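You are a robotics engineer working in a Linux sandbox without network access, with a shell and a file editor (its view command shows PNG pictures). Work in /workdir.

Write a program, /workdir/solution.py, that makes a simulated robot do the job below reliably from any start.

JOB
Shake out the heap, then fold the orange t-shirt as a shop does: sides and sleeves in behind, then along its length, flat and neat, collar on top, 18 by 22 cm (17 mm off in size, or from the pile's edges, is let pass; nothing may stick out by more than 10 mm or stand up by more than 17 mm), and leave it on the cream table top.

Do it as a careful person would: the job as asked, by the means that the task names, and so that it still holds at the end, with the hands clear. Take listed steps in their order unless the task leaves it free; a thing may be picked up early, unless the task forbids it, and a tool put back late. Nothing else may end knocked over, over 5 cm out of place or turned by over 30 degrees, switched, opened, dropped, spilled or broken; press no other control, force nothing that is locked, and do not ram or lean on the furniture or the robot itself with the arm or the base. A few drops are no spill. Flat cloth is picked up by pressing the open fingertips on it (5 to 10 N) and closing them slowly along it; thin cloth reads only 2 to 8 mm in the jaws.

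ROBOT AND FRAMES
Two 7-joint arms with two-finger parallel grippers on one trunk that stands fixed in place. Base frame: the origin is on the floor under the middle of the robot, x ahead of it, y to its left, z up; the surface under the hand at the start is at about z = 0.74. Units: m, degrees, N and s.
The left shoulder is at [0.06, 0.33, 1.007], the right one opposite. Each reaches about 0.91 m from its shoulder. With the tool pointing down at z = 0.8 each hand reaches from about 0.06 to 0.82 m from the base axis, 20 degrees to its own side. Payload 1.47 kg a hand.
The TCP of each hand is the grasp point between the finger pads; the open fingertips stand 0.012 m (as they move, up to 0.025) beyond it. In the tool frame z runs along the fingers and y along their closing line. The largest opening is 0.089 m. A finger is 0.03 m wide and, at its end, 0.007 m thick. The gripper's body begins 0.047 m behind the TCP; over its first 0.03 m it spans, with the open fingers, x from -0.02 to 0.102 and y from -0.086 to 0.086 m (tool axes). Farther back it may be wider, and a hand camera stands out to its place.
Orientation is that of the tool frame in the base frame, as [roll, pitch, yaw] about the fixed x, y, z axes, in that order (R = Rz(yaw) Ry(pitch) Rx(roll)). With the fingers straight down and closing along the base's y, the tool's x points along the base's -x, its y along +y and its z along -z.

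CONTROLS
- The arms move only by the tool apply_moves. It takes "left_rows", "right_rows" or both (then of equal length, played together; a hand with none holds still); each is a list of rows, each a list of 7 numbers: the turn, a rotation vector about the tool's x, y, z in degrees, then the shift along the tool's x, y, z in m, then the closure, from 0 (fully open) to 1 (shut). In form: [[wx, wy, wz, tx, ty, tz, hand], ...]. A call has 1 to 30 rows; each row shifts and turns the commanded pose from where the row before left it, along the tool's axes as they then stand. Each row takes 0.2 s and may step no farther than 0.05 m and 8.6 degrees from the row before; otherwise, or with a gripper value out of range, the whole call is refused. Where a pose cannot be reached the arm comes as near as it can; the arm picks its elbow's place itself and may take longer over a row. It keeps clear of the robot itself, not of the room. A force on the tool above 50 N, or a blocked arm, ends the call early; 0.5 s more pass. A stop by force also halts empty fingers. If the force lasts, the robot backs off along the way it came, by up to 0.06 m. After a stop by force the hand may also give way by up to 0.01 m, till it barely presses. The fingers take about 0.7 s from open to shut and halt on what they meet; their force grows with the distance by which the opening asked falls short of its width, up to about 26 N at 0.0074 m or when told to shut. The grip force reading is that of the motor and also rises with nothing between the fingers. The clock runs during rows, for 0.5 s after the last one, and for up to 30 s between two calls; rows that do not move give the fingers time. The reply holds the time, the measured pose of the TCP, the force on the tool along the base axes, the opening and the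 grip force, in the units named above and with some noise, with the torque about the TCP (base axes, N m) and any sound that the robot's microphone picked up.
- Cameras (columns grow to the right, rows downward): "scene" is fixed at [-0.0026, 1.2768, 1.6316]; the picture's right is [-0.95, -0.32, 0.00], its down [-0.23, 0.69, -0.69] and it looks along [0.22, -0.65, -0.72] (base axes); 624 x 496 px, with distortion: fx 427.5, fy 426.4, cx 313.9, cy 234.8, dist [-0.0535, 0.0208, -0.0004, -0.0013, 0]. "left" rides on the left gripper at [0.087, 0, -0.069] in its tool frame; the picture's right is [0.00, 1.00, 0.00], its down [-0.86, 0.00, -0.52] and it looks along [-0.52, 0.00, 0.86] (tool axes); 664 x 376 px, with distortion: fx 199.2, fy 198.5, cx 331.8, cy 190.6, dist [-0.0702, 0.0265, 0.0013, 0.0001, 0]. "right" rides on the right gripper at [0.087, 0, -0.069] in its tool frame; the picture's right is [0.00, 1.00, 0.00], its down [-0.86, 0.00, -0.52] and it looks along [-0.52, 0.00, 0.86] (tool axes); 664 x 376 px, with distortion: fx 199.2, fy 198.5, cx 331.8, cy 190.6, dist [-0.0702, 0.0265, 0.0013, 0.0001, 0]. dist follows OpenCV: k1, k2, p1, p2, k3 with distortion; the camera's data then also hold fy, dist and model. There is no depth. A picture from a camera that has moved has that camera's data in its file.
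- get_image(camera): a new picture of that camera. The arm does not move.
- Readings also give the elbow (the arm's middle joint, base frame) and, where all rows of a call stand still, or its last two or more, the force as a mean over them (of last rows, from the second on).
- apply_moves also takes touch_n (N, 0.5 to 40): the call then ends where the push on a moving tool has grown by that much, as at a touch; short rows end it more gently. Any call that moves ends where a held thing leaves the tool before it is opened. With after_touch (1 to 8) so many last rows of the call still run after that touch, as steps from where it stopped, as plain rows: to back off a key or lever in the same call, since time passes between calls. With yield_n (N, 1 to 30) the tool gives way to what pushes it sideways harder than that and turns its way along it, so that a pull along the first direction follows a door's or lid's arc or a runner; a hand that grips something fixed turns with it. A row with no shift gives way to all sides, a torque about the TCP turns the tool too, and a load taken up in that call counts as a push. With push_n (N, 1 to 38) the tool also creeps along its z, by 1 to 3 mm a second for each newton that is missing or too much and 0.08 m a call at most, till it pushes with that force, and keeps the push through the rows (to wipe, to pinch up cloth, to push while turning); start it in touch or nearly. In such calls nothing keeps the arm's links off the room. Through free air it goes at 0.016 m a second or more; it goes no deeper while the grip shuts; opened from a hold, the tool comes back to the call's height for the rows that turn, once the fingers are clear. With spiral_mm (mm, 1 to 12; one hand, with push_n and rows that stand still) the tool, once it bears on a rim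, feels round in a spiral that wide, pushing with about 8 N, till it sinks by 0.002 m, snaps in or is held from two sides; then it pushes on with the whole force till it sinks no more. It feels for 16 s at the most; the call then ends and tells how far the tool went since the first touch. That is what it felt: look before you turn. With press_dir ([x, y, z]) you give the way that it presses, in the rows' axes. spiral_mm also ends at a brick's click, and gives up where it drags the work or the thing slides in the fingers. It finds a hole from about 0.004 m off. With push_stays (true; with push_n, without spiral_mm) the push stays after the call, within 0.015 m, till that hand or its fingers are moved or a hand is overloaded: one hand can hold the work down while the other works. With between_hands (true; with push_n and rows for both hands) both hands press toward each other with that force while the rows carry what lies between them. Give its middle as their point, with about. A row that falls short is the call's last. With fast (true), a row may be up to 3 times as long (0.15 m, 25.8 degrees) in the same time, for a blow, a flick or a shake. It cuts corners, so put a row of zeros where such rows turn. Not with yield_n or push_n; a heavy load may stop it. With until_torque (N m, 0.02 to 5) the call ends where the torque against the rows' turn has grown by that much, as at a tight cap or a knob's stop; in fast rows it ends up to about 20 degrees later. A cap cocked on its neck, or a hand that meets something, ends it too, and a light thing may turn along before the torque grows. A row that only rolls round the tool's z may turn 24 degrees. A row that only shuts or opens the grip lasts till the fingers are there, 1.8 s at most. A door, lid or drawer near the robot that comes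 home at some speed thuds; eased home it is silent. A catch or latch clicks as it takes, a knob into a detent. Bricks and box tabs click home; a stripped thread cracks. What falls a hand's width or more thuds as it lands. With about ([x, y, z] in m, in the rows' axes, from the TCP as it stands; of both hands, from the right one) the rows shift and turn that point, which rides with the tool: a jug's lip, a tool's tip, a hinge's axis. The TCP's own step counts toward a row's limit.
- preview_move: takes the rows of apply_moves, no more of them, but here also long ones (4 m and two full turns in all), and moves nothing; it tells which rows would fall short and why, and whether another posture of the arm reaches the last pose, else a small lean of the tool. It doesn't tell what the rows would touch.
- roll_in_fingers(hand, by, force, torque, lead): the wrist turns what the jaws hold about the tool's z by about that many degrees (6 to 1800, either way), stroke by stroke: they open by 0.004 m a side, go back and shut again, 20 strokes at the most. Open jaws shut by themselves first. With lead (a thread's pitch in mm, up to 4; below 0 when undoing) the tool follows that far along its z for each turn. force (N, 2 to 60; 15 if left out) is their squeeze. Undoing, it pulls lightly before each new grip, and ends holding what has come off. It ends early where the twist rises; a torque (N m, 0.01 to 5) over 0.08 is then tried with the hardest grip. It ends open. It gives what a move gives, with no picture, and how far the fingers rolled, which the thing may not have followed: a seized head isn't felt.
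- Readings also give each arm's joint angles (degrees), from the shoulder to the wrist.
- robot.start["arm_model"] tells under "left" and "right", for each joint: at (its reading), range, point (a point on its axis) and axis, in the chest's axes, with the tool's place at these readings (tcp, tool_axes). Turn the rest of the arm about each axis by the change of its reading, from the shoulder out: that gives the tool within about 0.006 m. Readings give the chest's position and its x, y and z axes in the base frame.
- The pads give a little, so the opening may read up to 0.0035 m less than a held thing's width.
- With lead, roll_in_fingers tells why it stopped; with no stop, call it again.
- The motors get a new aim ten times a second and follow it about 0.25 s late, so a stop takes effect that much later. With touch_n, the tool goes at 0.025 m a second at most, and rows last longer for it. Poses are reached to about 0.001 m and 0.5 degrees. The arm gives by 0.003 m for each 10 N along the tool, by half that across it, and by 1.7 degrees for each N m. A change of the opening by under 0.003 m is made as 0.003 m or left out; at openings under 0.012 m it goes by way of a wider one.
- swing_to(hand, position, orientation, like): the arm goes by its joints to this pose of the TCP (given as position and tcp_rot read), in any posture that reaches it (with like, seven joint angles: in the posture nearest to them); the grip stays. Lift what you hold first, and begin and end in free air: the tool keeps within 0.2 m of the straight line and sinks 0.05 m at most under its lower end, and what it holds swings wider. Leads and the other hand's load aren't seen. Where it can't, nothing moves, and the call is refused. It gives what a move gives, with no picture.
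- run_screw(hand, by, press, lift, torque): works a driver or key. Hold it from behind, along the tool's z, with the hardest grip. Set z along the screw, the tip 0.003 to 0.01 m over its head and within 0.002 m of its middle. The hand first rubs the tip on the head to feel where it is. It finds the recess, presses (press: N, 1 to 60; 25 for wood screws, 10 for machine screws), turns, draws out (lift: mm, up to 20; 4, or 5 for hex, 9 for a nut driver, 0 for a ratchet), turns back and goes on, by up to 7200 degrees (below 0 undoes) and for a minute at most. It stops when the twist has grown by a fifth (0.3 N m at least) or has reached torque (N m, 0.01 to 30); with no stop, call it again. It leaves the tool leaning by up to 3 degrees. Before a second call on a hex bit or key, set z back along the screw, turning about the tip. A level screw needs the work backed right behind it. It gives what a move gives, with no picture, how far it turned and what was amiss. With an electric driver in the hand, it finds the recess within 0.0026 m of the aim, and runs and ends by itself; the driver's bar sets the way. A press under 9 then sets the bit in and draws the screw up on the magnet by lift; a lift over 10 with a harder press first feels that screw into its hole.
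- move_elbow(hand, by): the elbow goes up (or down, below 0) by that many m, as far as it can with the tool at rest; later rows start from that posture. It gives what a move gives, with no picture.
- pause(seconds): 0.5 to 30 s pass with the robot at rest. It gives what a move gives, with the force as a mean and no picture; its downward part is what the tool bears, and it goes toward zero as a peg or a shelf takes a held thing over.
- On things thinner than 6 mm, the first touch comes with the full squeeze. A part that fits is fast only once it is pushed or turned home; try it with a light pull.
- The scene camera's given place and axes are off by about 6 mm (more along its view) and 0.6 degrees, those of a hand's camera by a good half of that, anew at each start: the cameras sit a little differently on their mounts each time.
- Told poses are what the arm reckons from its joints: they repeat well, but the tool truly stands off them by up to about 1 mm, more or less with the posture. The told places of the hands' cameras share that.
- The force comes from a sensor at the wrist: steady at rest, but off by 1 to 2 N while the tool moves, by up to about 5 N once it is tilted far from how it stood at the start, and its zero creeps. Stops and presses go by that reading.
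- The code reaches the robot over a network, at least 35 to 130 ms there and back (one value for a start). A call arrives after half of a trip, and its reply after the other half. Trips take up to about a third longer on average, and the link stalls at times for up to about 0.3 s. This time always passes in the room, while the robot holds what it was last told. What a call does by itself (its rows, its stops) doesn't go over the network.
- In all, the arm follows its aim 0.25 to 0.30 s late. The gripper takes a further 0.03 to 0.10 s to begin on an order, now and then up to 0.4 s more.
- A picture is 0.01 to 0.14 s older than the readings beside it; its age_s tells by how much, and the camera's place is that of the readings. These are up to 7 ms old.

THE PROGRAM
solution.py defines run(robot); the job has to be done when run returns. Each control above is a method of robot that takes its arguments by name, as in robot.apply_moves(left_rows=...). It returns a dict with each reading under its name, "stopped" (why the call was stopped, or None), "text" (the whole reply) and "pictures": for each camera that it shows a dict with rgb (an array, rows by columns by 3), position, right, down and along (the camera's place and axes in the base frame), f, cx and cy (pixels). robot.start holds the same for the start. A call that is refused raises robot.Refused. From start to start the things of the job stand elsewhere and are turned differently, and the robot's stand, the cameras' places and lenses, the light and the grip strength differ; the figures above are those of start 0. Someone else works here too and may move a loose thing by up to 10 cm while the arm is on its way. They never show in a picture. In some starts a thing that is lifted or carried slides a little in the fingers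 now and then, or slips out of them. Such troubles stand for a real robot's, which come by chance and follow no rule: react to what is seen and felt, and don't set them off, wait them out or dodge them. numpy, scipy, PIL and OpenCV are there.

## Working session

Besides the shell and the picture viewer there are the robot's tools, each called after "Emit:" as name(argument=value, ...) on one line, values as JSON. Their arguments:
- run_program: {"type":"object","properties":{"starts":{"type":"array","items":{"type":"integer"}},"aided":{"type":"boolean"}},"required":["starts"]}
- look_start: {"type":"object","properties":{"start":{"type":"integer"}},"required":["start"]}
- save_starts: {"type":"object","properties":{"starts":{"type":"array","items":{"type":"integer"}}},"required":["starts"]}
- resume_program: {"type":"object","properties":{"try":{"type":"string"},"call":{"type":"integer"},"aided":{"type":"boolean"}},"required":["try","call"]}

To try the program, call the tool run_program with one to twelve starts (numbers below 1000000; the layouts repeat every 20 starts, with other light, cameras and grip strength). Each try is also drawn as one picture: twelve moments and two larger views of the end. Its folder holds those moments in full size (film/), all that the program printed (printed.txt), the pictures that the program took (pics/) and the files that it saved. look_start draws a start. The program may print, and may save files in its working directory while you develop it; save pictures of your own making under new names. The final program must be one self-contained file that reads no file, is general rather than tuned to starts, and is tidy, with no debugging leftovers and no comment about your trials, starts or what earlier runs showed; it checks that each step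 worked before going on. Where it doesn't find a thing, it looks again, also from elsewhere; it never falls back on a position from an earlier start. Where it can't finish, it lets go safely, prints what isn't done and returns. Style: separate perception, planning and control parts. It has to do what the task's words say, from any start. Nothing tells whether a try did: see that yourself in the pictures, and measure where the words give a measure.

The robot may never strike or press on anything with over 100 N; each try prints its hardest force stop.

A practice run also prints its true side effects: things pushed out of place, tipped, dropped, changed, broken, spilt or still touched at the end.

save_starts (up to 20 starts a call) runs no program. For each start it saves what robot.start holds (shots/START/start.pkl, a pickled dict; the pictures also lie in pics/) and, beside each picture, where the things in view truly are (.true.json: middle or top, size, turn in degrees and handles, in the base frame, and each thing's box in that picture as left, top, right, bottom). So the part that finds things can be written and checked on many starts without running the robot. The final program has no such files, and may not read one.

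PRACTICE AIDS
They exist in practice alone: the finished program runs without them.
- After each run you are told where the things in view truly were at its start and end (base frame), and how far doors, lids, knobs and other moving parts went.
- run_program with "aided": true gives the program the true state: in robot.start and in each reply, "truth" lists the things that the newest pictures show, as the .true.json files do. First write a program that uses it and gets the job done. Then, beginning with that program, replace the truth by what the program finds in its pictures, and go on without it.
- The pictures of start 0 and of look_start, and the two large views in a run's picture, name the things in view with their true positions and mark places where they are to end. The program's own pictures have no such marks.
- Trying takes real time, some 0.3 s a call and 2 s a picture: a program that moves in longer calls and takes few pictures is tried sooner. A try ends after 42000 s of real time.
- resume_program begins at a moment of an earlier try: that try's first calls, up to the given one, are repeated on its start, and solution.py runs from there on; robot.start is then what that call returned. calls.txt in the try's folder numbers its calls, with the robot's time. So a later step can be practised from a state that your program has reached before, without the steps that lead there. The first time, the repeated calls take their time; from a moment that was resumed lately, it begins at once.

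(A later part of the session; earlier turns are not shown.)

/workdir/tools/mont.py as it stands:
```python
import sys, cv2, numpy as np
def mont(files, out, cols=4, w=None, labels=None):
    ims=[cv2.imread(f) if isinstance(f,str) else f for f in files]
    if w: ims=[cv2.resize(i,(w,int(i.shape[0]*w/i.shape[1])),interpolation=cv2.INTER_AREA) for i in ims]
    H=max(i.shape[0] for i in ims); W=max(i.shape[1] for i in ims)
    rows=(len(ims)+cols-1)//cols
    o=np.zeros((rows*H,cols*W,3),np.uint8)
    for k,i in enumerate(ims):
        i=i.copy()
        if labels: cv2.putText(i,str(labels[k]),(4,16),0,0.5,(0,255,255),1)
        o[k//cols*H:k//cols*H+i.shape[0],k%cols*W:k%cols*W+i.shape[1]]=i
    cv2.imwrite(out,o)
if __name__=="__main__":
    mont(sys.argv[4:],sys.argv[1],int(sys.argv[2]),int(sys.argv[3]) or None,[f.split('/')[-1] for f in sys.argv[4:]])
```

View /workdir/runs/003_start3/film.png

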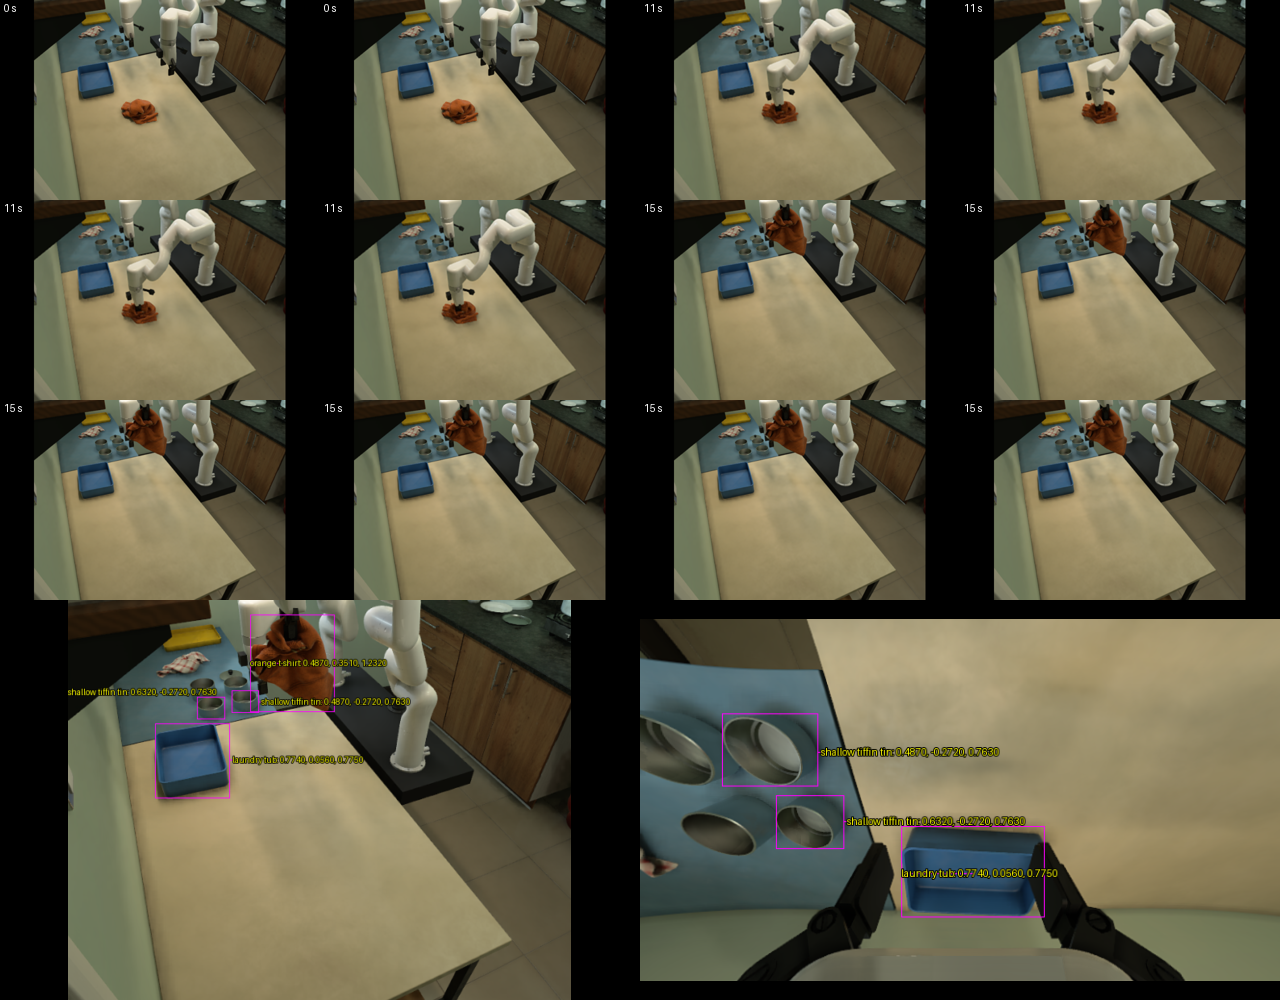

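```bash
cd /workdir; python3 tools/mont.py tmp/a.png 2 0 runs/003_start3/pics/002_left.png runs/003_start3/pics/009_left.png; cat > tools/kin.py <<'E'
import numpy as np, pickle
from scipy.spatial.transform import Rotation as Rot
from scipy.optimize import least_squares
S=pickle.load(open('/workdir/shots/0/start.pkl','rb'))
def fk(h,q):
    m=S['arm_model'][h]; R=np.eye(3); t=np.zeros(3); pts=[]
    for a,p,ax,qq in zip(m['at'],m['point'],m['axis'],q):
        p=np.array(p); ax=np.array(ax)/np.linalg.norm(ax)
        pts.append(R@p+t+[0,0,1.007])
        r=Rot.from_rotvec(ax*np.radians(qq-a)).as_matrix()
        t=R@(p-r@p)+t; R=R@r
    return R@np.array(m['tcp'])+t+[0,0,1.007], R@np.array(m['tool_axes']).T, pts
def ik(h,p,R,q0=None):
    m=S['arm_model'][h]; rg=np.array(m['range']); q0=np.array(m['at'] if q0 is None else q0,float)
    def f(q):
        a,b,_=fk(h,q); return np.r_[(a-p)*100,Rot.from_matrix(b.T@R).as_rotvec()*30,(q-q0)*1e-4]
    r=least_squares(f,np.clip(q0,rg[:,0]+1e-3,rg[:,1]-1e-3),bounds=(rg[:,0],rg[:,1]),max_nfev=60)
    return r.x,np.linalg.norm(r.fun[:3])/100,np.degrees(np.linalg.norm(r.fun[3:6])/30)
if __name__=='__main__':
    for h in ('left','right'):
        P,R,pts=fk(h,S['arm_model'][h]['at']); print(h,P,[round(np.linalg.norm(pts[i]-pts[j]),4) for i,j in ((0,3),(3,4))], R.T@(P-pts[4]))
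    sh=np.array([0.06,-0.33])
    for z in (0.76,0.9,1.05,1.2,1.3):
        for tilt in (-20,0,15,30,45,60,90):
            ok=[]
            q=None
            for r in list(np.arange(0.5,0.1,-0.02))+[None]+list(np.arange(0.5,0.95,0.01)):
                if r is None: q=None; continue
                R=(Rot.from_euler('z',40,degrees=True)*Rot.from_euler('y',-tilt,degrees=True)*Rot.from_euler('z',-90,degrees=True)*Rot.from_euler('xyz',[180,0,180],degrees=True)).as_matrix()
                q,e,a=ik('right',np.r_[sh+r*np.array([np.cos(.698),np.sin(.698)]),z],R,q)
                if e<1e-3 and a<0.5: ok.append(r)
            print(z,tilt,(round(min(ok),2),round(max(ok),2)) if ok else None)
E
timeout 500 python3 tools/kin.py
```

```text
left [0.4353 0.4759 1.0272] [np.float64(0.2976), np.float64(0.3511)] [-0.06838052  0.03316312  0.24681036]
right [ 0.4621 -0.0268  1.0294] [np.float64(0.2977), np.float64(0.3511)] [-0.06023063  0.04631996  0.24673201]
0.76 -20 (np.float64(0.12), np.float64(0.63))
0.76 0 (np.float64(0.18), np.float64(0.72))
0.76 15 (np.float64(0.24), np.float64(0.78))
0.76 30 (np.float64(0.26), np.float64(0.83))
0.76 45 (np.float64(0.28), np.float64(0.86))
0.76 60 (np.float64(0.12), np.float64(0.87))
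0.76 90 (np.float64(0.12), np.float64(0.81))
0.9 -20 (np.float64(0.12), np.float64(0.61))
0.9 0 (np.float64(0.12), np.float64(0.71))
0.9 15 (np.float64(0.18), np.float64(0.77))
0.9 30 (np.float64(0.28), np.float64(0.83))
0.9 45 (np.float64(0.18), np.float64(0.87))
0.9 60 (np.float64(0.34), np.float64(0.89))
0.9 90 (np.float64(0.12), np.float64(0.88))
1.05 -20 (np.float64(0.12), np.float64(0.56))
1.05 0 (np.float64(0.12), np.float64(0.65))
1.05 15 (np.float64(0.12), np.float64(0.73))
1.05 30 (np.float64(0.12), np.float64(0.8))
1.05 45 (np.float64(0.12), np.float64(0.85))
1.05 60 (np.float64(0.12), np.float64(0.89))
1.05 90 (np.float64(0.12), np.float64(0.89))
1.2 -20 (np.float64(0.12), np.float64(0.44))
1.2 0 (np.float64(0.12), np.float64(0.55))
1.2 15 (np.float64(0.12), np.float64(0.64))
1.2 30 (np.float64(0.12), np.float64(0.72))
1.2 45 (np.float64(0.12), np.float64(0.79))
1.2 60 (np.float64(0.12), np.float64(0.85))
1.2 90 (np.float64(0.28), np.float64(0.88))
1.3 -20 (np.float64(0.12), np.float64(0.32))
1.3 0 (np.float64(0.12), np.float64(0.42))
1.3 15 (np.float64(0.12), np.float64(0.53))
1.3 30 (np.float64(0.12), np.float64(0.64))
1.3 45 (np.float64(0.12), np.float64(0.73))
1.3 60 (np.float64(0.12), np.float64(0.79))
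1.3 90 (np.float64(0.38), np.float64(0.85))
```

View /workdir/tmp/a.png

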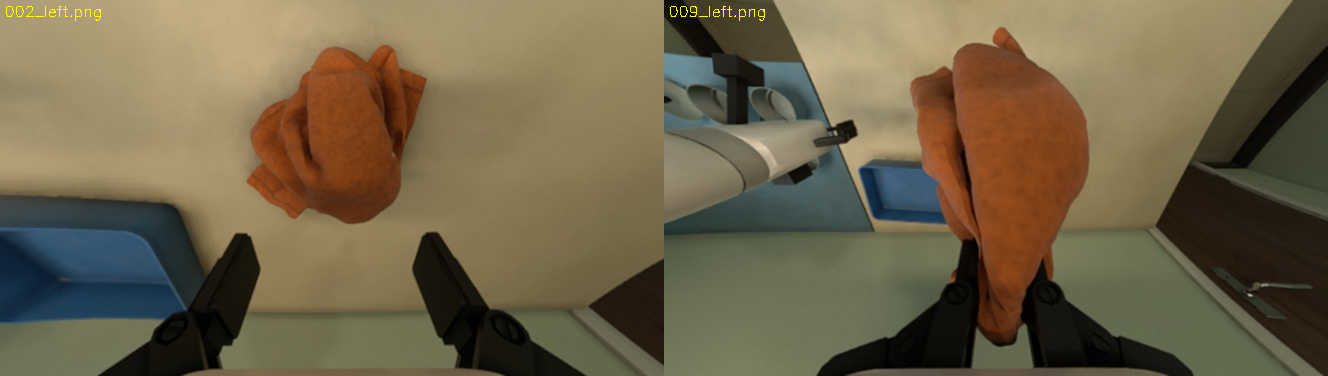

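```bash
cd /workdir; ls; ls runs; cut -c1-200 runs/003_start3/printed.txt | sed -n 12,30p
```

```text
pics
runs
shots
solution.py
start0
tmp
tools
002_start14
003_start3
left_width: 0.0129
left_grip_force: 28.2
left_joint angles: [-27.4, 29.0, 16.6, 108.1, -11.6, 44.6, 175.6]
left_elbow: [0.232, 0.4019, 1.2389]
right_position: [0.4999, 0.0251, 0.9904]
right_tcp_rot: [179.9, 0.1, -179.9]
right_force: [0.0, -0.1, -0.2]
right_mean force: [-0.01, -0.12, -0.19]
right_moment: [0.01, 0.0, 0.01]
right_width: 0.0889
right_grip_force: 0.1
right_joint angles: [25.0, 18.3, 16.6, 90.4, -5.4, 71.9, -137.6]
right_elbow: [0.1799, -0.2571, 1.2689]
left joints allow a turn about the tool's z of: [360.0, -40.0]
chest position: [-0.0001, -0.0001, 1.007]
chest axes: [[1.0, 0.0, 0.0], [0.0, 1.0, 0.0], [0.0, 0.0, 1.0]]
  call 12 rows 267.5 s 14.7 None [([0.4984, 0.3509, 1.2982], [-0.1, -0.2, -0.6], 0.0129)] []
pic scene 6.0 [{'name': 'orange t-shirt', 'centre': [0.487, 0.351, 1.232], 'corners': [[0.401, 0.386, 1.084], [0.417, 0.285, 1.198], [0.565, 0.288, 1.169], [0.586, 0.369, 1.207]], 'top_z': 1.33, 'own_
pic right 6.9 [{'name': 'orange t-shirt', 'centre': [0.488, 0.351, 1.232], 'corners': [[0.4, 0.381, 1.09], [0.417, 0.287, 1.196], [0.565, 0.289, 1.169], [0.587, 0.369, 1.208]], 'top_z': 1.33, 'own_cor
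```

```bash
cd /workdir; mkdir -p dev; cat > dev/lib0.py <<'E'
import time, os, sys, pickle
import numpy as np, cv2
from scipy.spatial.transform import Rotation as Rot

TABLE = 0.74
SH = {'left': np.array([0.06, 0.33]), 'right': np.array([0.06, -0.33])}
T0 = time.time()

def unit(deg):
    return np.array([np.cos(np.radians(deg)), np.sin(np.radians(deg))])
def heading(v):
    return np.degrees(np.arctan2(v[1], v[0]))
def ext(w):
    return 0.012 + np.sqrt(0.055**2 - (w/2 - 0.009)**2) - 0.042
def rot_of(s):
    """s = x y z yaw leanx leany width; lean = horizontal way the fingers point, length in degrees"""
    return Rot.from_rotvec([s[5], -s[4], 0], degrees=True) * Rot.from_euler('z', s[3], degrees=True) * Rot.from_euler('xyz', [180, 0, 180], degrees=True)

class Timeout(Exception):
    pass

class Arms:
    def __init__(s, robot, limit=1e9):
        s.robot = robot; s.last = robot.start; s.limit = limit
        s.state = {}
        for h in SH:
            p, r = s.pose(h)
            z = r.apply([0, 0, 1]); t = np.degrees(np.arccos(np.clip(-z[2], -1, 1))); lean = z[:2]/max(np.linalg.norm(z[:2]), 1e-9)*t
            x = (Rot.from_rotvec([lean[1], -lean[0], 0], degrees=True).inv()*r).apply([-1, 0, 0])
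            az = heading(p[:2]-SH[h]); yaw = (heading(x)-az-5) % 360 - 355 + az
            w = s.last[h+'_width']
            s.state[h] = np.array([*p, yaw, *lean, w if s.last[h+'_grip_force'] < 10 else 0])
    def pose(s, h):
        return np.array(s.last[h+'_position'], float), Rot.from_euler('xyz', s.last[h+'_tcp_rot'], degrees=True)
    def rows(s, h, path):
        p, r = s.pose(h); out = []
        for st in path:
            q, t = st[:3], rot_of(st)
            out.append([*map(float, (r.inv()*t).as_rotvec(degrees=True)), *map(float, r.inv().apply(q-p)), float(np.clip(1-st[6]/0.089, 0, 1))])
            p, r = q, t
        return out
    def call(s, name, **kw):
        if time.time()-T0 > s.limit: raise Timeout()
        t0 = time.time(); c0 = s.last['clock']
        s.last = getattr(s.robot, name)(**kw)
        hs = [h for h in SH if h+'_rows' in kw]
        print(f"  {name} {len(kw[hs[0]+'_rows']) if hs else ''} real {time.time()-t0:.0f} sim {s.last['clock']-c0:.1f} clock {s.last['clock']} {s.last['stopped']}",
              *[(h[0], s.last[h+'_position'], s.last[h+'_force'], s.last[h+'_width']) for h in hs], flush=True)
        extra = [l for l in s.last['text'].split('\n') if not l.startswith(('left', 'right', 'clock', 'chest', 'truth', 'pictures'))]
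        if extra: print('    ', str(extra)[:400])
    def play(s, paths, **kw):
        n = len(next(iter(paths.values())))
        for i in range(0, n, 30):
            s.call('apply_moves', **{h+'_rows': s.rows(h, p[i:i+30]) for h, p in paths.items()}, **kw)
            if s.last['stopped']: break
        for h, p in paths.items():
            s.state[h] = p[-1].copy()
            miss = np.linalg.norm(s.pose(h)[0]-p[-1][:3])
            if miss > 0.004: print('     miss', h, round(miss, 4), s.last[h+'_joint angles'])
            if s.last['stopped'] or 'push_n' in kw: s.state[h][:3] = s.pose(h)[0]
    def go(s, *legs, **kw):
        """legs: dicts hand -> dict(p, xy, z, yaw, lean, w), plus step / n"""
        hands = [h for h in SH if any(h in l for l in legs)]
        cur = {h: s.state[h].copy() for h in hands}; paths = {h: [] for h in hands}
        k = 2.8 if kw.get('fast') else 1
        for l in legs:
            n = l.get('n', 1); step = l.get('step', 0.045*k); nxt = {}
            for h in hands:
                t = cur[h].copy(); d = l.get(h, {})
                for key, sl in (('p', slice(0, 3)), ('xy', slice(0, 2)), ('z', 2), ('yaw', 3), ('lean', slice(4, 6)), ('w', 6)):
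                    if key in d: t[sl] = d[key]
                if 'by' in d: t[:3] += d['by']
                e = t-cur[h]
                n = max(n, int(np.ceil(np.linalg.norm(e[:3])/step-1e-6)), int(np.ceil(np.hypot(e[3], np.linalg.norm(e[4:6]))/(7.6*k)-1e-6)))
                nxt[h] = t
            for h in hands:
                paths[h] += [cur[h]+(nxt[h]-cur[h])*j/n for j in range(1, n+1)]
            cur = nxt
        s.play(paths, **kw)
    def shot(s, *cams):
        out = []
        for c in cams:
            t0 = time.time(); r = s.robot.get_image(camera=c); out.append(r['pictures'][c])
            tr = [t for t in r.get('truth', []) if 'shirt' in t['name']]
            if tr: s.truth = tr[0]
            print('  pic', c, round(time.time()-t0, 1), {k: tr[0].get(k) for k in ('own_corners', 'neck', 'top_z', 'lies_open')} if tr else None, flush=True)
        return out

def yaw_for(h, xy, cam_dir):
    az = heading(np.array(xy)-SH[h])
    return (cam_dir-180-az) % 360 - 360 + az
E
cat > dev/exp2.py <<'E'
def pinch(a, spots, w=0.06, force=7):
    a.go({h: dict(xy=p, z=TABLE+ext(w)+0.004, w=w) for h, p in spots.items()})
    a.go({**{h: dict(by=[0, 0, -0.001]) for h in spots}, 'n': 2},
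         *[{h: dict(by=[0.0005*(-1)**k, 0, 0], w=w*(1-(k+1)/5)) for h in spots} for k in range(5)],
         {**{h: dict(by=[0.0005, 0, 0]) for h in spots}, 'n': 1}, push_n=force)

def body(robot, a, no):
    variant = VAR[no]
    tr = [t for t in robot.start['truth'] if 'shirt' in t['name']][0]
    c = np.array(tr['centre'][:2])
    s1, s2 = sorted([np.array(p[:2]) for p in tr['own_corners'][2:]], key=lambda p: p[1])
    if variant == 'top':
        a.go(dict(left=dict(p=[*c, 0.92], yaw=-90)), fast=True)
        a.go(dict(left=dict(z=0.825)), dict(left=dict(z=0.822, w=0), n=4), dict(left=dict(z=0.83), n=2),
             dict(left=dict(xy=[0.44, 0.27]), step=0.04), dict(left=dict(z=0.825, w=0.07), n=3), dict(left=dict(z=0.98)))
    else:
        d = (c-s1)/np.linalg.norm(c-s1); g = s1+0.02*d
        a.go(dict(left=dict(p=[*g, 0.9], yaw=yaw_for('left', g, heading(-d)), w=0.06)), fast=True)
        pinch(a, dict(left=g))
        a.go(dict(left=dict(z=0.785)), dict(left=dict(xy=[0.46, 0.12]), step=0.04), dict(left=dict(z=0.77, w=0.05), n=3), dict(left=dict(z=0.95)))
    a.go(dict(left=dict(p=[0.5, 0.3, 1.0], yaw=-90, w=0.089)), fast=True)
    a.shot('left')
    tr = a.truth; c = np.array(tr['centre'][:2])
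    s1, s2 = sorted([np.array(p[:2]) for p in tr['own_corners'][2:]], key=lambda p: p[1])
    g = {}; legs = {}
    for h, p in (('right', s1), ('left', s2)):
        d = (c-p)/np.linalg.norm(c-p); g[h] = p+0.02*d
        legs[h] = dict(p=[*g[h], 0.9], yaw=yaw_for(h, g[h], heading(-d)), w=0.06)
    print(legs)
    a.go(dict(left=legs['left']), dict(right=legs['right']), fast=True)
    pinch(a, g)
    a.go(dict(left=dict(by=[0, 0.03, 0.12]), right=dict(by=[0, -0.02, 0.12])),
         dict(left=dict(p=[0.42, 0.60, 1.22], yaw=-90, lean=[30, 0]), right=dict(p=[0.42, 0.2, 1.22], yaw=-270, lean=[30, 0])))
    a.shot('scene', 'left', 'right')
    for k in range(4):
        a.go(dict(left=dict(by=[0, 0.025, 0])))
        a.shot('left') if k == 3 else None
        pull = (a.last['right_force'][1]-a.last['left_force'][1])/2
        if pull > 2.0: break
    a.shot('scene')
    a.go(dict(left=dict(by=[0.26, 0, 0], lean=[60, 0]), right=dict(by=[0.26, 0, 0], lean=[60, 0])),
         dict(left=dict(by=[-0.42, 0, -0.43], lean=[20, 0]), right=dict(by=[-0.42, 0, -0.43], lean=[20, 0])),
         dict(left=dict(by=[-0.01, 0, -0.015], w=0.05), right=dict(by=[-0.01, 0, -0.015], w=0.05), n=3),
         dict(left=dict(by=[0, 0.03, 0.1]), right=dict(by=[0, -0.03, 0.1])))
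    a.go(dict(left=dict(p=[0.5, 0.45, 1.1], yaw=-90, lean=[0, 0], w=0.089), right=dict(p=[0.35, -0.05, 1.05], lean=[0, 0], w=0.089)), fast=True)
    a.shot('scene', 'left', 'right')

VAR = {3: 'top', 9: 'end', 16: 'top', 6: 'end'}
def run(robot):
    no = int(os.getcwd().split('start')[-1].split('_')[0])
    print('began', time.strftime('%H:%M:%S'), os.uname()[1], os.cpu_count(), flush=True)
    if no not in VAR:
        a = Arms(robot); a.go(dict(left=dict(by=[0, 0, 0.02]))); print('ended', time.strftime('%H:%M:%S')); return
    if time.time() > BUILT+50*60: return
    a = Arms(robot, 70*60)
    try: body(robot, a, no)
    except Timeout: print('timeout')
    print('ended', time.strftime('%H:%M:%S'))
E
cat > tools/build.sh <<'E'
#!/bin/bash
cd /workdir; cat "$@" > solution.py; echo "BUILT = $(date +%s)" >> solution.py; python3 -m py_compile solution.py && echo built
E
chmod +x tools/build.sh; tools/build.sh dev/lib0.py dev/exp2.py
cat > tools/fake.py <<'E'
"""Dry run without physics: checks row limits and reach."""
import sys, pickle, json, numpy as np, os
sys.path.insert(0,'/workdir/tools'); import kin
from scipy.spatial.transform import Rotation as Rot
class Fake:
    class Refused(Exception): pass
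    def __init__(s,no,truth=None,ik=True):
        s.start=pickle.load(open(f'/workdir/shots/{no}/start.pkl','rb')); s.ik=ik
        s.start['truth']=json.load(open(f'/workdir/shots/{no}/pics/000_scene.true.json'))['things']
        s.cur=dict(s.start); s.q={h:np.array(s.start[h+'_joint angles']) for h in ('left','right')}; s.truth=truth
    def apply_moves(s,fast=False,**kw):
        s.cur=dict(s.cur); k=3 if fast else 1
        for h in ('left','right'):
            rows=kw.get(h+'_rows')
            if not rows: continue
            assert 1<=len(rows)<=30; n=len(rows)
            p=np.array(s.cur[h+'_position']); r=Rot.from_euler('xyz',s.cur[h+'_tcp_rot'],degrees=True)
            for i,row in enumerate(rows):
                assert np.linalg.norm(row[:3])<=8.6*k and np.linalg.norm(row[3:6])<=0.05*k and 0<=row[6]<=1,row
                p=p+r.apply(row[3:6]); r=r*Rot.from_rotvec(row[:3],degrees=True)
                if s.ik and (i%2==0 or i==n-1):
                    s.q[h],e,a=kin.ik(h,p,r.as_matrix(),s.q[h])
                    if e>0.002 or a>1: print('   !! reach',h,i,p.round(3),round(e,3),round(a,1),s.q[h].round())
            s.cur[h+'_position']=[round(float(v),4) for v in p]; s.cur[h+'_tcp_rot']=list(r.as_euler('xyz',degrees=True)); s.cur[h+'_width']=round(max(0.004,0.089*(1-row[6])),4)
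            s.cur[h+'_joint angles']=list(s.q[h].round(1))
        s.cur['clock']=round(s.cur['clock']+0.2*n+0.6,1); s.cur['pictures']={}
        return s.cur
    def pause(s,seconds): return s.cur
    def get_image(s,camera):
        d=dict(s.cur); d['pictures']=s.start['pictures']
        if s.truth: d['truth']=[s.truth]
        return d
E
mkdir -p tmp/x_start3 tmp/x_start9; for n in 3 9; do (cd tmp/x_start$n; python3 -c "
import sys; sys.path[:0]=['/workdir','/workdir/tools']
import solution,fake
solution.run(fake.Fake($n,dict(name='shirt',centre=[.44,.27,.77],own_corners=[[0,0,0],[0,0,0],[.49,.17,.74],[.385,.35,.74]])))" | cut -c1-170); done
```

```text
built
began 06:18:49 vm 2
  apply_moves 5 real 0 sim 1.6 clock 1.6 None ('l', [0.59, 0.447, 0.92], [0.0, 0.0, 0.0], 0.0889)
  apply_moves 22 real 1 sim 5.0 clock 6.6 None ('l', [0.44, 0.27, 0.98], [0.0, 0.0, 0.0], 0.07)
  apply_moves 1 real 0 sim 0.8 clock 7.4 None ('l', [0.5, 0.3, 1.0], [0.0, 0.0, 0.0], 0.089)
  pic left 0.0 {'own_corners': [[0, 0, 0], [0, 0, 0], [0.49, 0.17, 0.74], [0.385, 0.35, 0.74]], 'neck': None, 'top_z': None, 'lies_open': None}
{'right': {'p': [np.float64(0.48105572809000086), np.float64(0.18788854381999834), 0.9], 'yaw': np.float64(-243.43494882292202), 'w': 0.06}, 'left': {'p': [np.float64(0.3
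  apply_moves 14 real 1 sim 3.4 clock 10.8 None ('l', [0.3963, 0.3335, 0.9], [0.0, 0.0, 0.0], 0.06) ('r', [0.4811, 0.1879, 0.9], [0.0, 0.0, 0.0], 0.06)
  apply_moves 4 real 1 sim 1.4 clock 12.2 None ('l', [0.3963, 0.3335, 0.7648], [0.0, 0.0, 0.0], 0.06) ('r', [0.4811, 0.1879, 0.7648], [0.0, 0.0, 0.0], 0.06)
  apply_moves 8 real 0 sim 2.2 clock 14.4 None ('l', [0.3973, 0.3335, 0.7638], [0.0, 0.0, 0.0], 0.004) ('r', [0.4821, 0.1879, 0.7638], [0.0, 0.0, 0.0], 0.004)
  apply_moves 13 real 1 sim 3.2 clock 17.6 None ('l', [0.42, 0.6, 1.22], [0.0, 0.0, 0.0], 0.004) ('r', [0.42, 0.2, 1.22], [0.0, 0.0, 0.0], 0.004)
  pic scene 0.0 {'own_corners': [[0, 0, 0], [0, 0, 0], [0.49, 0.17, 0.74], [0.385, 0.35, 0.74]], 'neck': None, 'top_z': None, 'lies_open': None}
  pic left 0.0 {'own_corners': [[0, 0, 0], [0, 0, 0], [0.49, 0.17, 0.74], [0.385, 0.35, 0.74]], 'neck': None, 'top_z': None, 'lies_open': None}
  pic right 0.0 {'own_corners': [[0, 0, 0], [0, 0, 0], [0.49, 0.17, 0.74], [0.385, 0.35, 0.74]], 'neck': None, 'top_z': None, 'lies_open': None}
  apply_moves 1 real 0 sim 0.8 clock 18.4 None ('l', [0.42, 0.625, 1.22], [0.0, 0.0, 0.0], 0.004)
  apply_moves 1 real 0 sim 0.8 clock 19.2 None ('l', [0.42, 0.65, 1.22], [0.0, 0.0, 0.0], 0.004)
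  apply_moves 1 real 0 sim 0.8 clock 20.0 None ('l', [0.42, 0.675, 1.22], [0.0, 0.0, 0.0], 0.004)
  apply_moves 1 real 0 sim 0.8 clock 20.8 None ('l', [0.42, 0.7, 1.22], [0.0, 0.0, 0.0], 0.004)
  pic left 0.0 {'own_corners': [[0, 0, 0], [0, 0, 0], [0.49, 0.17, 0.74], [0.385, 0.35, 0.74]], 'neck': None, 'top_z': None, 'lies_open': None}
  pic scene 0.0 {'own_corners': [[0, 0, 0], [0, 0, 0], [0.49, 0.17, 0.74], [0.385, 0.35, 0.74]], 'neck': None, 'top_z': None, 'lies_open': None}
   !! reach right 2 [0.55 0.2  1.22] 0.002 0.3 [ 68.  50. -42.  23.  -0.  81. 137.]
   !! reach right 4 [0.637 0.2   1.22 ] 0.01 1.4 [ 62.  55. -46.  23.  -0.  67. 136.]
   !! reach right 6 [0.65  0.2   1.189] 0.002 0.3 [ 61.  58. -47.  23.  -1.  64. 138.]
  apply_moves 26 real 2 sim 5.8 clock 26.6 None ('l', [0.25, 0.73, 0.875], [0.0, 0.0, 0.0], 0.05) ('r', [0.25, 0.17, 0.875], [0.0, 0.0, 0.0], 0.05)
  apply_moves 4 real 0 sim 1.4 clock 28.0 None ('l', [0.5, 0.45, 1.1], [0.0, 0.0, 0.0], 0.089) ('r', [0.35, -0.05, 1.05], [0.0, 0.0, 0.0], 0.089)
  pic scene 0.0 {'own_corners': [[0, 0, 0], [0, 0, 0], [0.49, 0.17, 0.74], [0.385, 0.35, 0.74]], 'neck': None, 'top_z': None, 'lies_open': None}
  pic left 0.0 {'own_corners': [[0, 0, 0], [0, 0, 0], [0.49, 0.17, 0.74], [0.385, 0.35, 0.74]], 'neck': None, 'top_z': None, 'lies_open': None}
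  pic right 0.0 {'own_corners': [[0, 0, 0], [0, 0, 0], [0.49, 0.17, 0.74], [0.385, 0.35, 0.74]], 'neck': None, 'top_z': None, 'lies_open': None}
ended 06:18:56
began 06:18:57 vm 2
  apply_moves 12 real 1 sim 3.0 clock 3.0 None ('l', [0.6274, 0.3683, 0.9], [0.0, 0.0, 0.0], 0.06)
  apply_moves 4 real 0 sim 1.4 clock 4.4 None ('l', [0.6274, 0.3683, 0.7648], [0.0, 0.0, 0.0], 0.06)
  apply_moves 8 real 0 sim 2.2 clock 6.6 None ('l', [0.6284, 0.3683, 0.7638], [0.0, 0.0, 0.0], 0.004)
  apply_moves 16 real 1 sim 3.8 clock 10.4 None ('l', [0.46, 0.12, 0.95], [0.0, 0.0, 0.0], 0.05)
  apply_moves 7 real 0 sim 2.0 clock 12.4 None ('l', [0.5, 0.3, 1.0], [0.0, 0.0, 0.0], 0.089)
  pic left 0.0 {'own_corners': [[0, 0, 0], [0, 0, 0], [0.49, 0.17, 0.74], [0.385, 0.35, 0.74]], 'neck': None, 'top_z': None, 'lies_open': None}
{'right': {'p': [np.float64(0.48105572809000086), np.float64(0.18788854381999834), 0.9], 'yaw': np.float64(-243.43494882292202), 'w': 0.06}, 'left': {'p': [np.float64(0.3
  apply_moves 14 real 1 sim 3.4 clock 15.8 None ('l', [0.3963, 0.3335, 0.9], [0.0, 0.0, 0.0], 0.06) ('r', [0.4811, 0.1879, 0.9], [0.0, 0.0, 0.0], 0.06)
  apply_moves 4 real 1 sim 1.4 clock 17.2 None ('l', [0.3963, 0.3335, 0.7648], [0.0, 0.0, 0.0], 0.06) ('r', [0.4811, 0.1879, 0.7648], [0.0, 0.0, 0.0], 0.06)
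  apply_moves 8 real 0 sim 2.2 clock 19.4 None ('l', [0.3973, 0.3335, 0.7638], [0.0, 0.0, 0.0], 0.004) ('r', [0.4821, 0.1879, 0.7638], [0.0, 0.0, 0.0], 0.004)
  apply_moves 13 real 1 sim 3.2 clock 22.6 None ('l', [0.42, 0.6, 1.22], [0.0, 0.0, 0.0], 0.004) ('r', [0.42, 0.2, 1.22], [0.0, 0.0, 0.0], 0.004)
  pic scene 0.0 {'own_corners': [[0, 0, 0], [0, 0, 0], [0.49, 0.17, 0.74], [0.385, 0.35, 0.74]], 'neck': None, 'top_z': None, 'lies_open': None}
  pic left 0.0 {'own_corners': [[0, 0, 0], [0, 0, 0], [0.49, 0.17, 0.74], [0.385, 0.35, 0.74]], 'neck': None, 'top_z': None, 'lies_open': None}
  pic right 0.0 {'own_corners': [[0, 0, 0], [0, 0, 0], [0.49, 0.17, 0.74], [0.385, 0.35, 0.74]], 'neck': None, 'top_z': None, 'lies_open': None}
  apply_moves 1 real 0 sim 0.8 clock 23.4 None ('l', [0.42, 0.625, 1.22], [0.0, 0.0, 0.0], 0.004)
  apply_moves 1 real 0 sim 0.8 clock 24.2 None ('l', [0.42, 0.65, 1.22], [0.0, 0.0, 0.0], 0.004)
  apply_moves 1 real 0 sim 0.8 clock 25.0 None ('l', [0.42, 0.675, 1.22], [0.0, 0.0, 0.0], 0.004)
  apply_moves 1 real 0 sim 0.8 clock 25.8 None ('l', [0.42, 0.7, 1.22], [0.0, 0.0, 0.0], 0.004)
  pic left 0.0 {'own_corners': [[0, 0, 0], [0, 0, 0], [0.49, 0.17, 0.74], [0.385, 0.35, 0.74]], 'neck': None, 'top_z': None, 'lies_open': None}
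  pic scene 0.0 {'own_corners': [[0, 0, 0], [0, 0, 0], [0.49, 0.17, 0.74], [0.385, 0.35, 0.74]], 'neck': None, 'top_z': None, 'lies_open': None}
   !! reach right 2 [0.55 0.2  1.22] 0.002 0.3 [ 68.  50. -42.  23.  -0.  81. 137.]
   !! reach right 4 [0.637 0.2   1.22 ] 0.01 1.4 [ 62.  55. -46.  23.  -0.  67. 136.]
   !! reach right 6 [0.65  0.2   1.189] 0.002 0.3 [ 61.  58. -47.  23.  -0.  64. 138.]
  apply_moves 26 real 2 sim 5.8 clock 31.6 None ('l', [0.25, 0.73, 0.875], [0.0, 0.0, 0.0], 0.05) ('r', [0.25, 0.17, 0.875], [0.0, 0.0, 0.0], 0.05)
  apply_moves 4 real 0 sim 1.4 clock 33.0 None ('l', [0.5, 0.45, 1.1], [0.0, 0.0, 0.0], 0.089) ('r', [0.35, -0.05, 1.05], [0.0, 0.0, 0.0], 0.089)
  pic scene 0.0 {'own_corners': [[0, 0, 0], [0, 0, 0], [0.49, 0.17, 0.74], [0.385, 0.35, 0.74]], 'neck': None, 'top_z': None, 'lies_open': None}
  pic left 0.0 {'own_corners': [[0, 0, 0], [0, 0, 0], [0.49, 0.17, 0.74], [0.385, 0.35, 0.74]], 'neck': None, 'top_z': None, 'lies_open': None}
  pic right 0.0 {'own_corners': [[0, 0, 0], [0, 0, 0], [0.49, 0.17, 0.74], [0.385, 0.35, 0.74]], 'neck': None, 'top_z': None, 'lies_open': None}
ended 06:19:05
```

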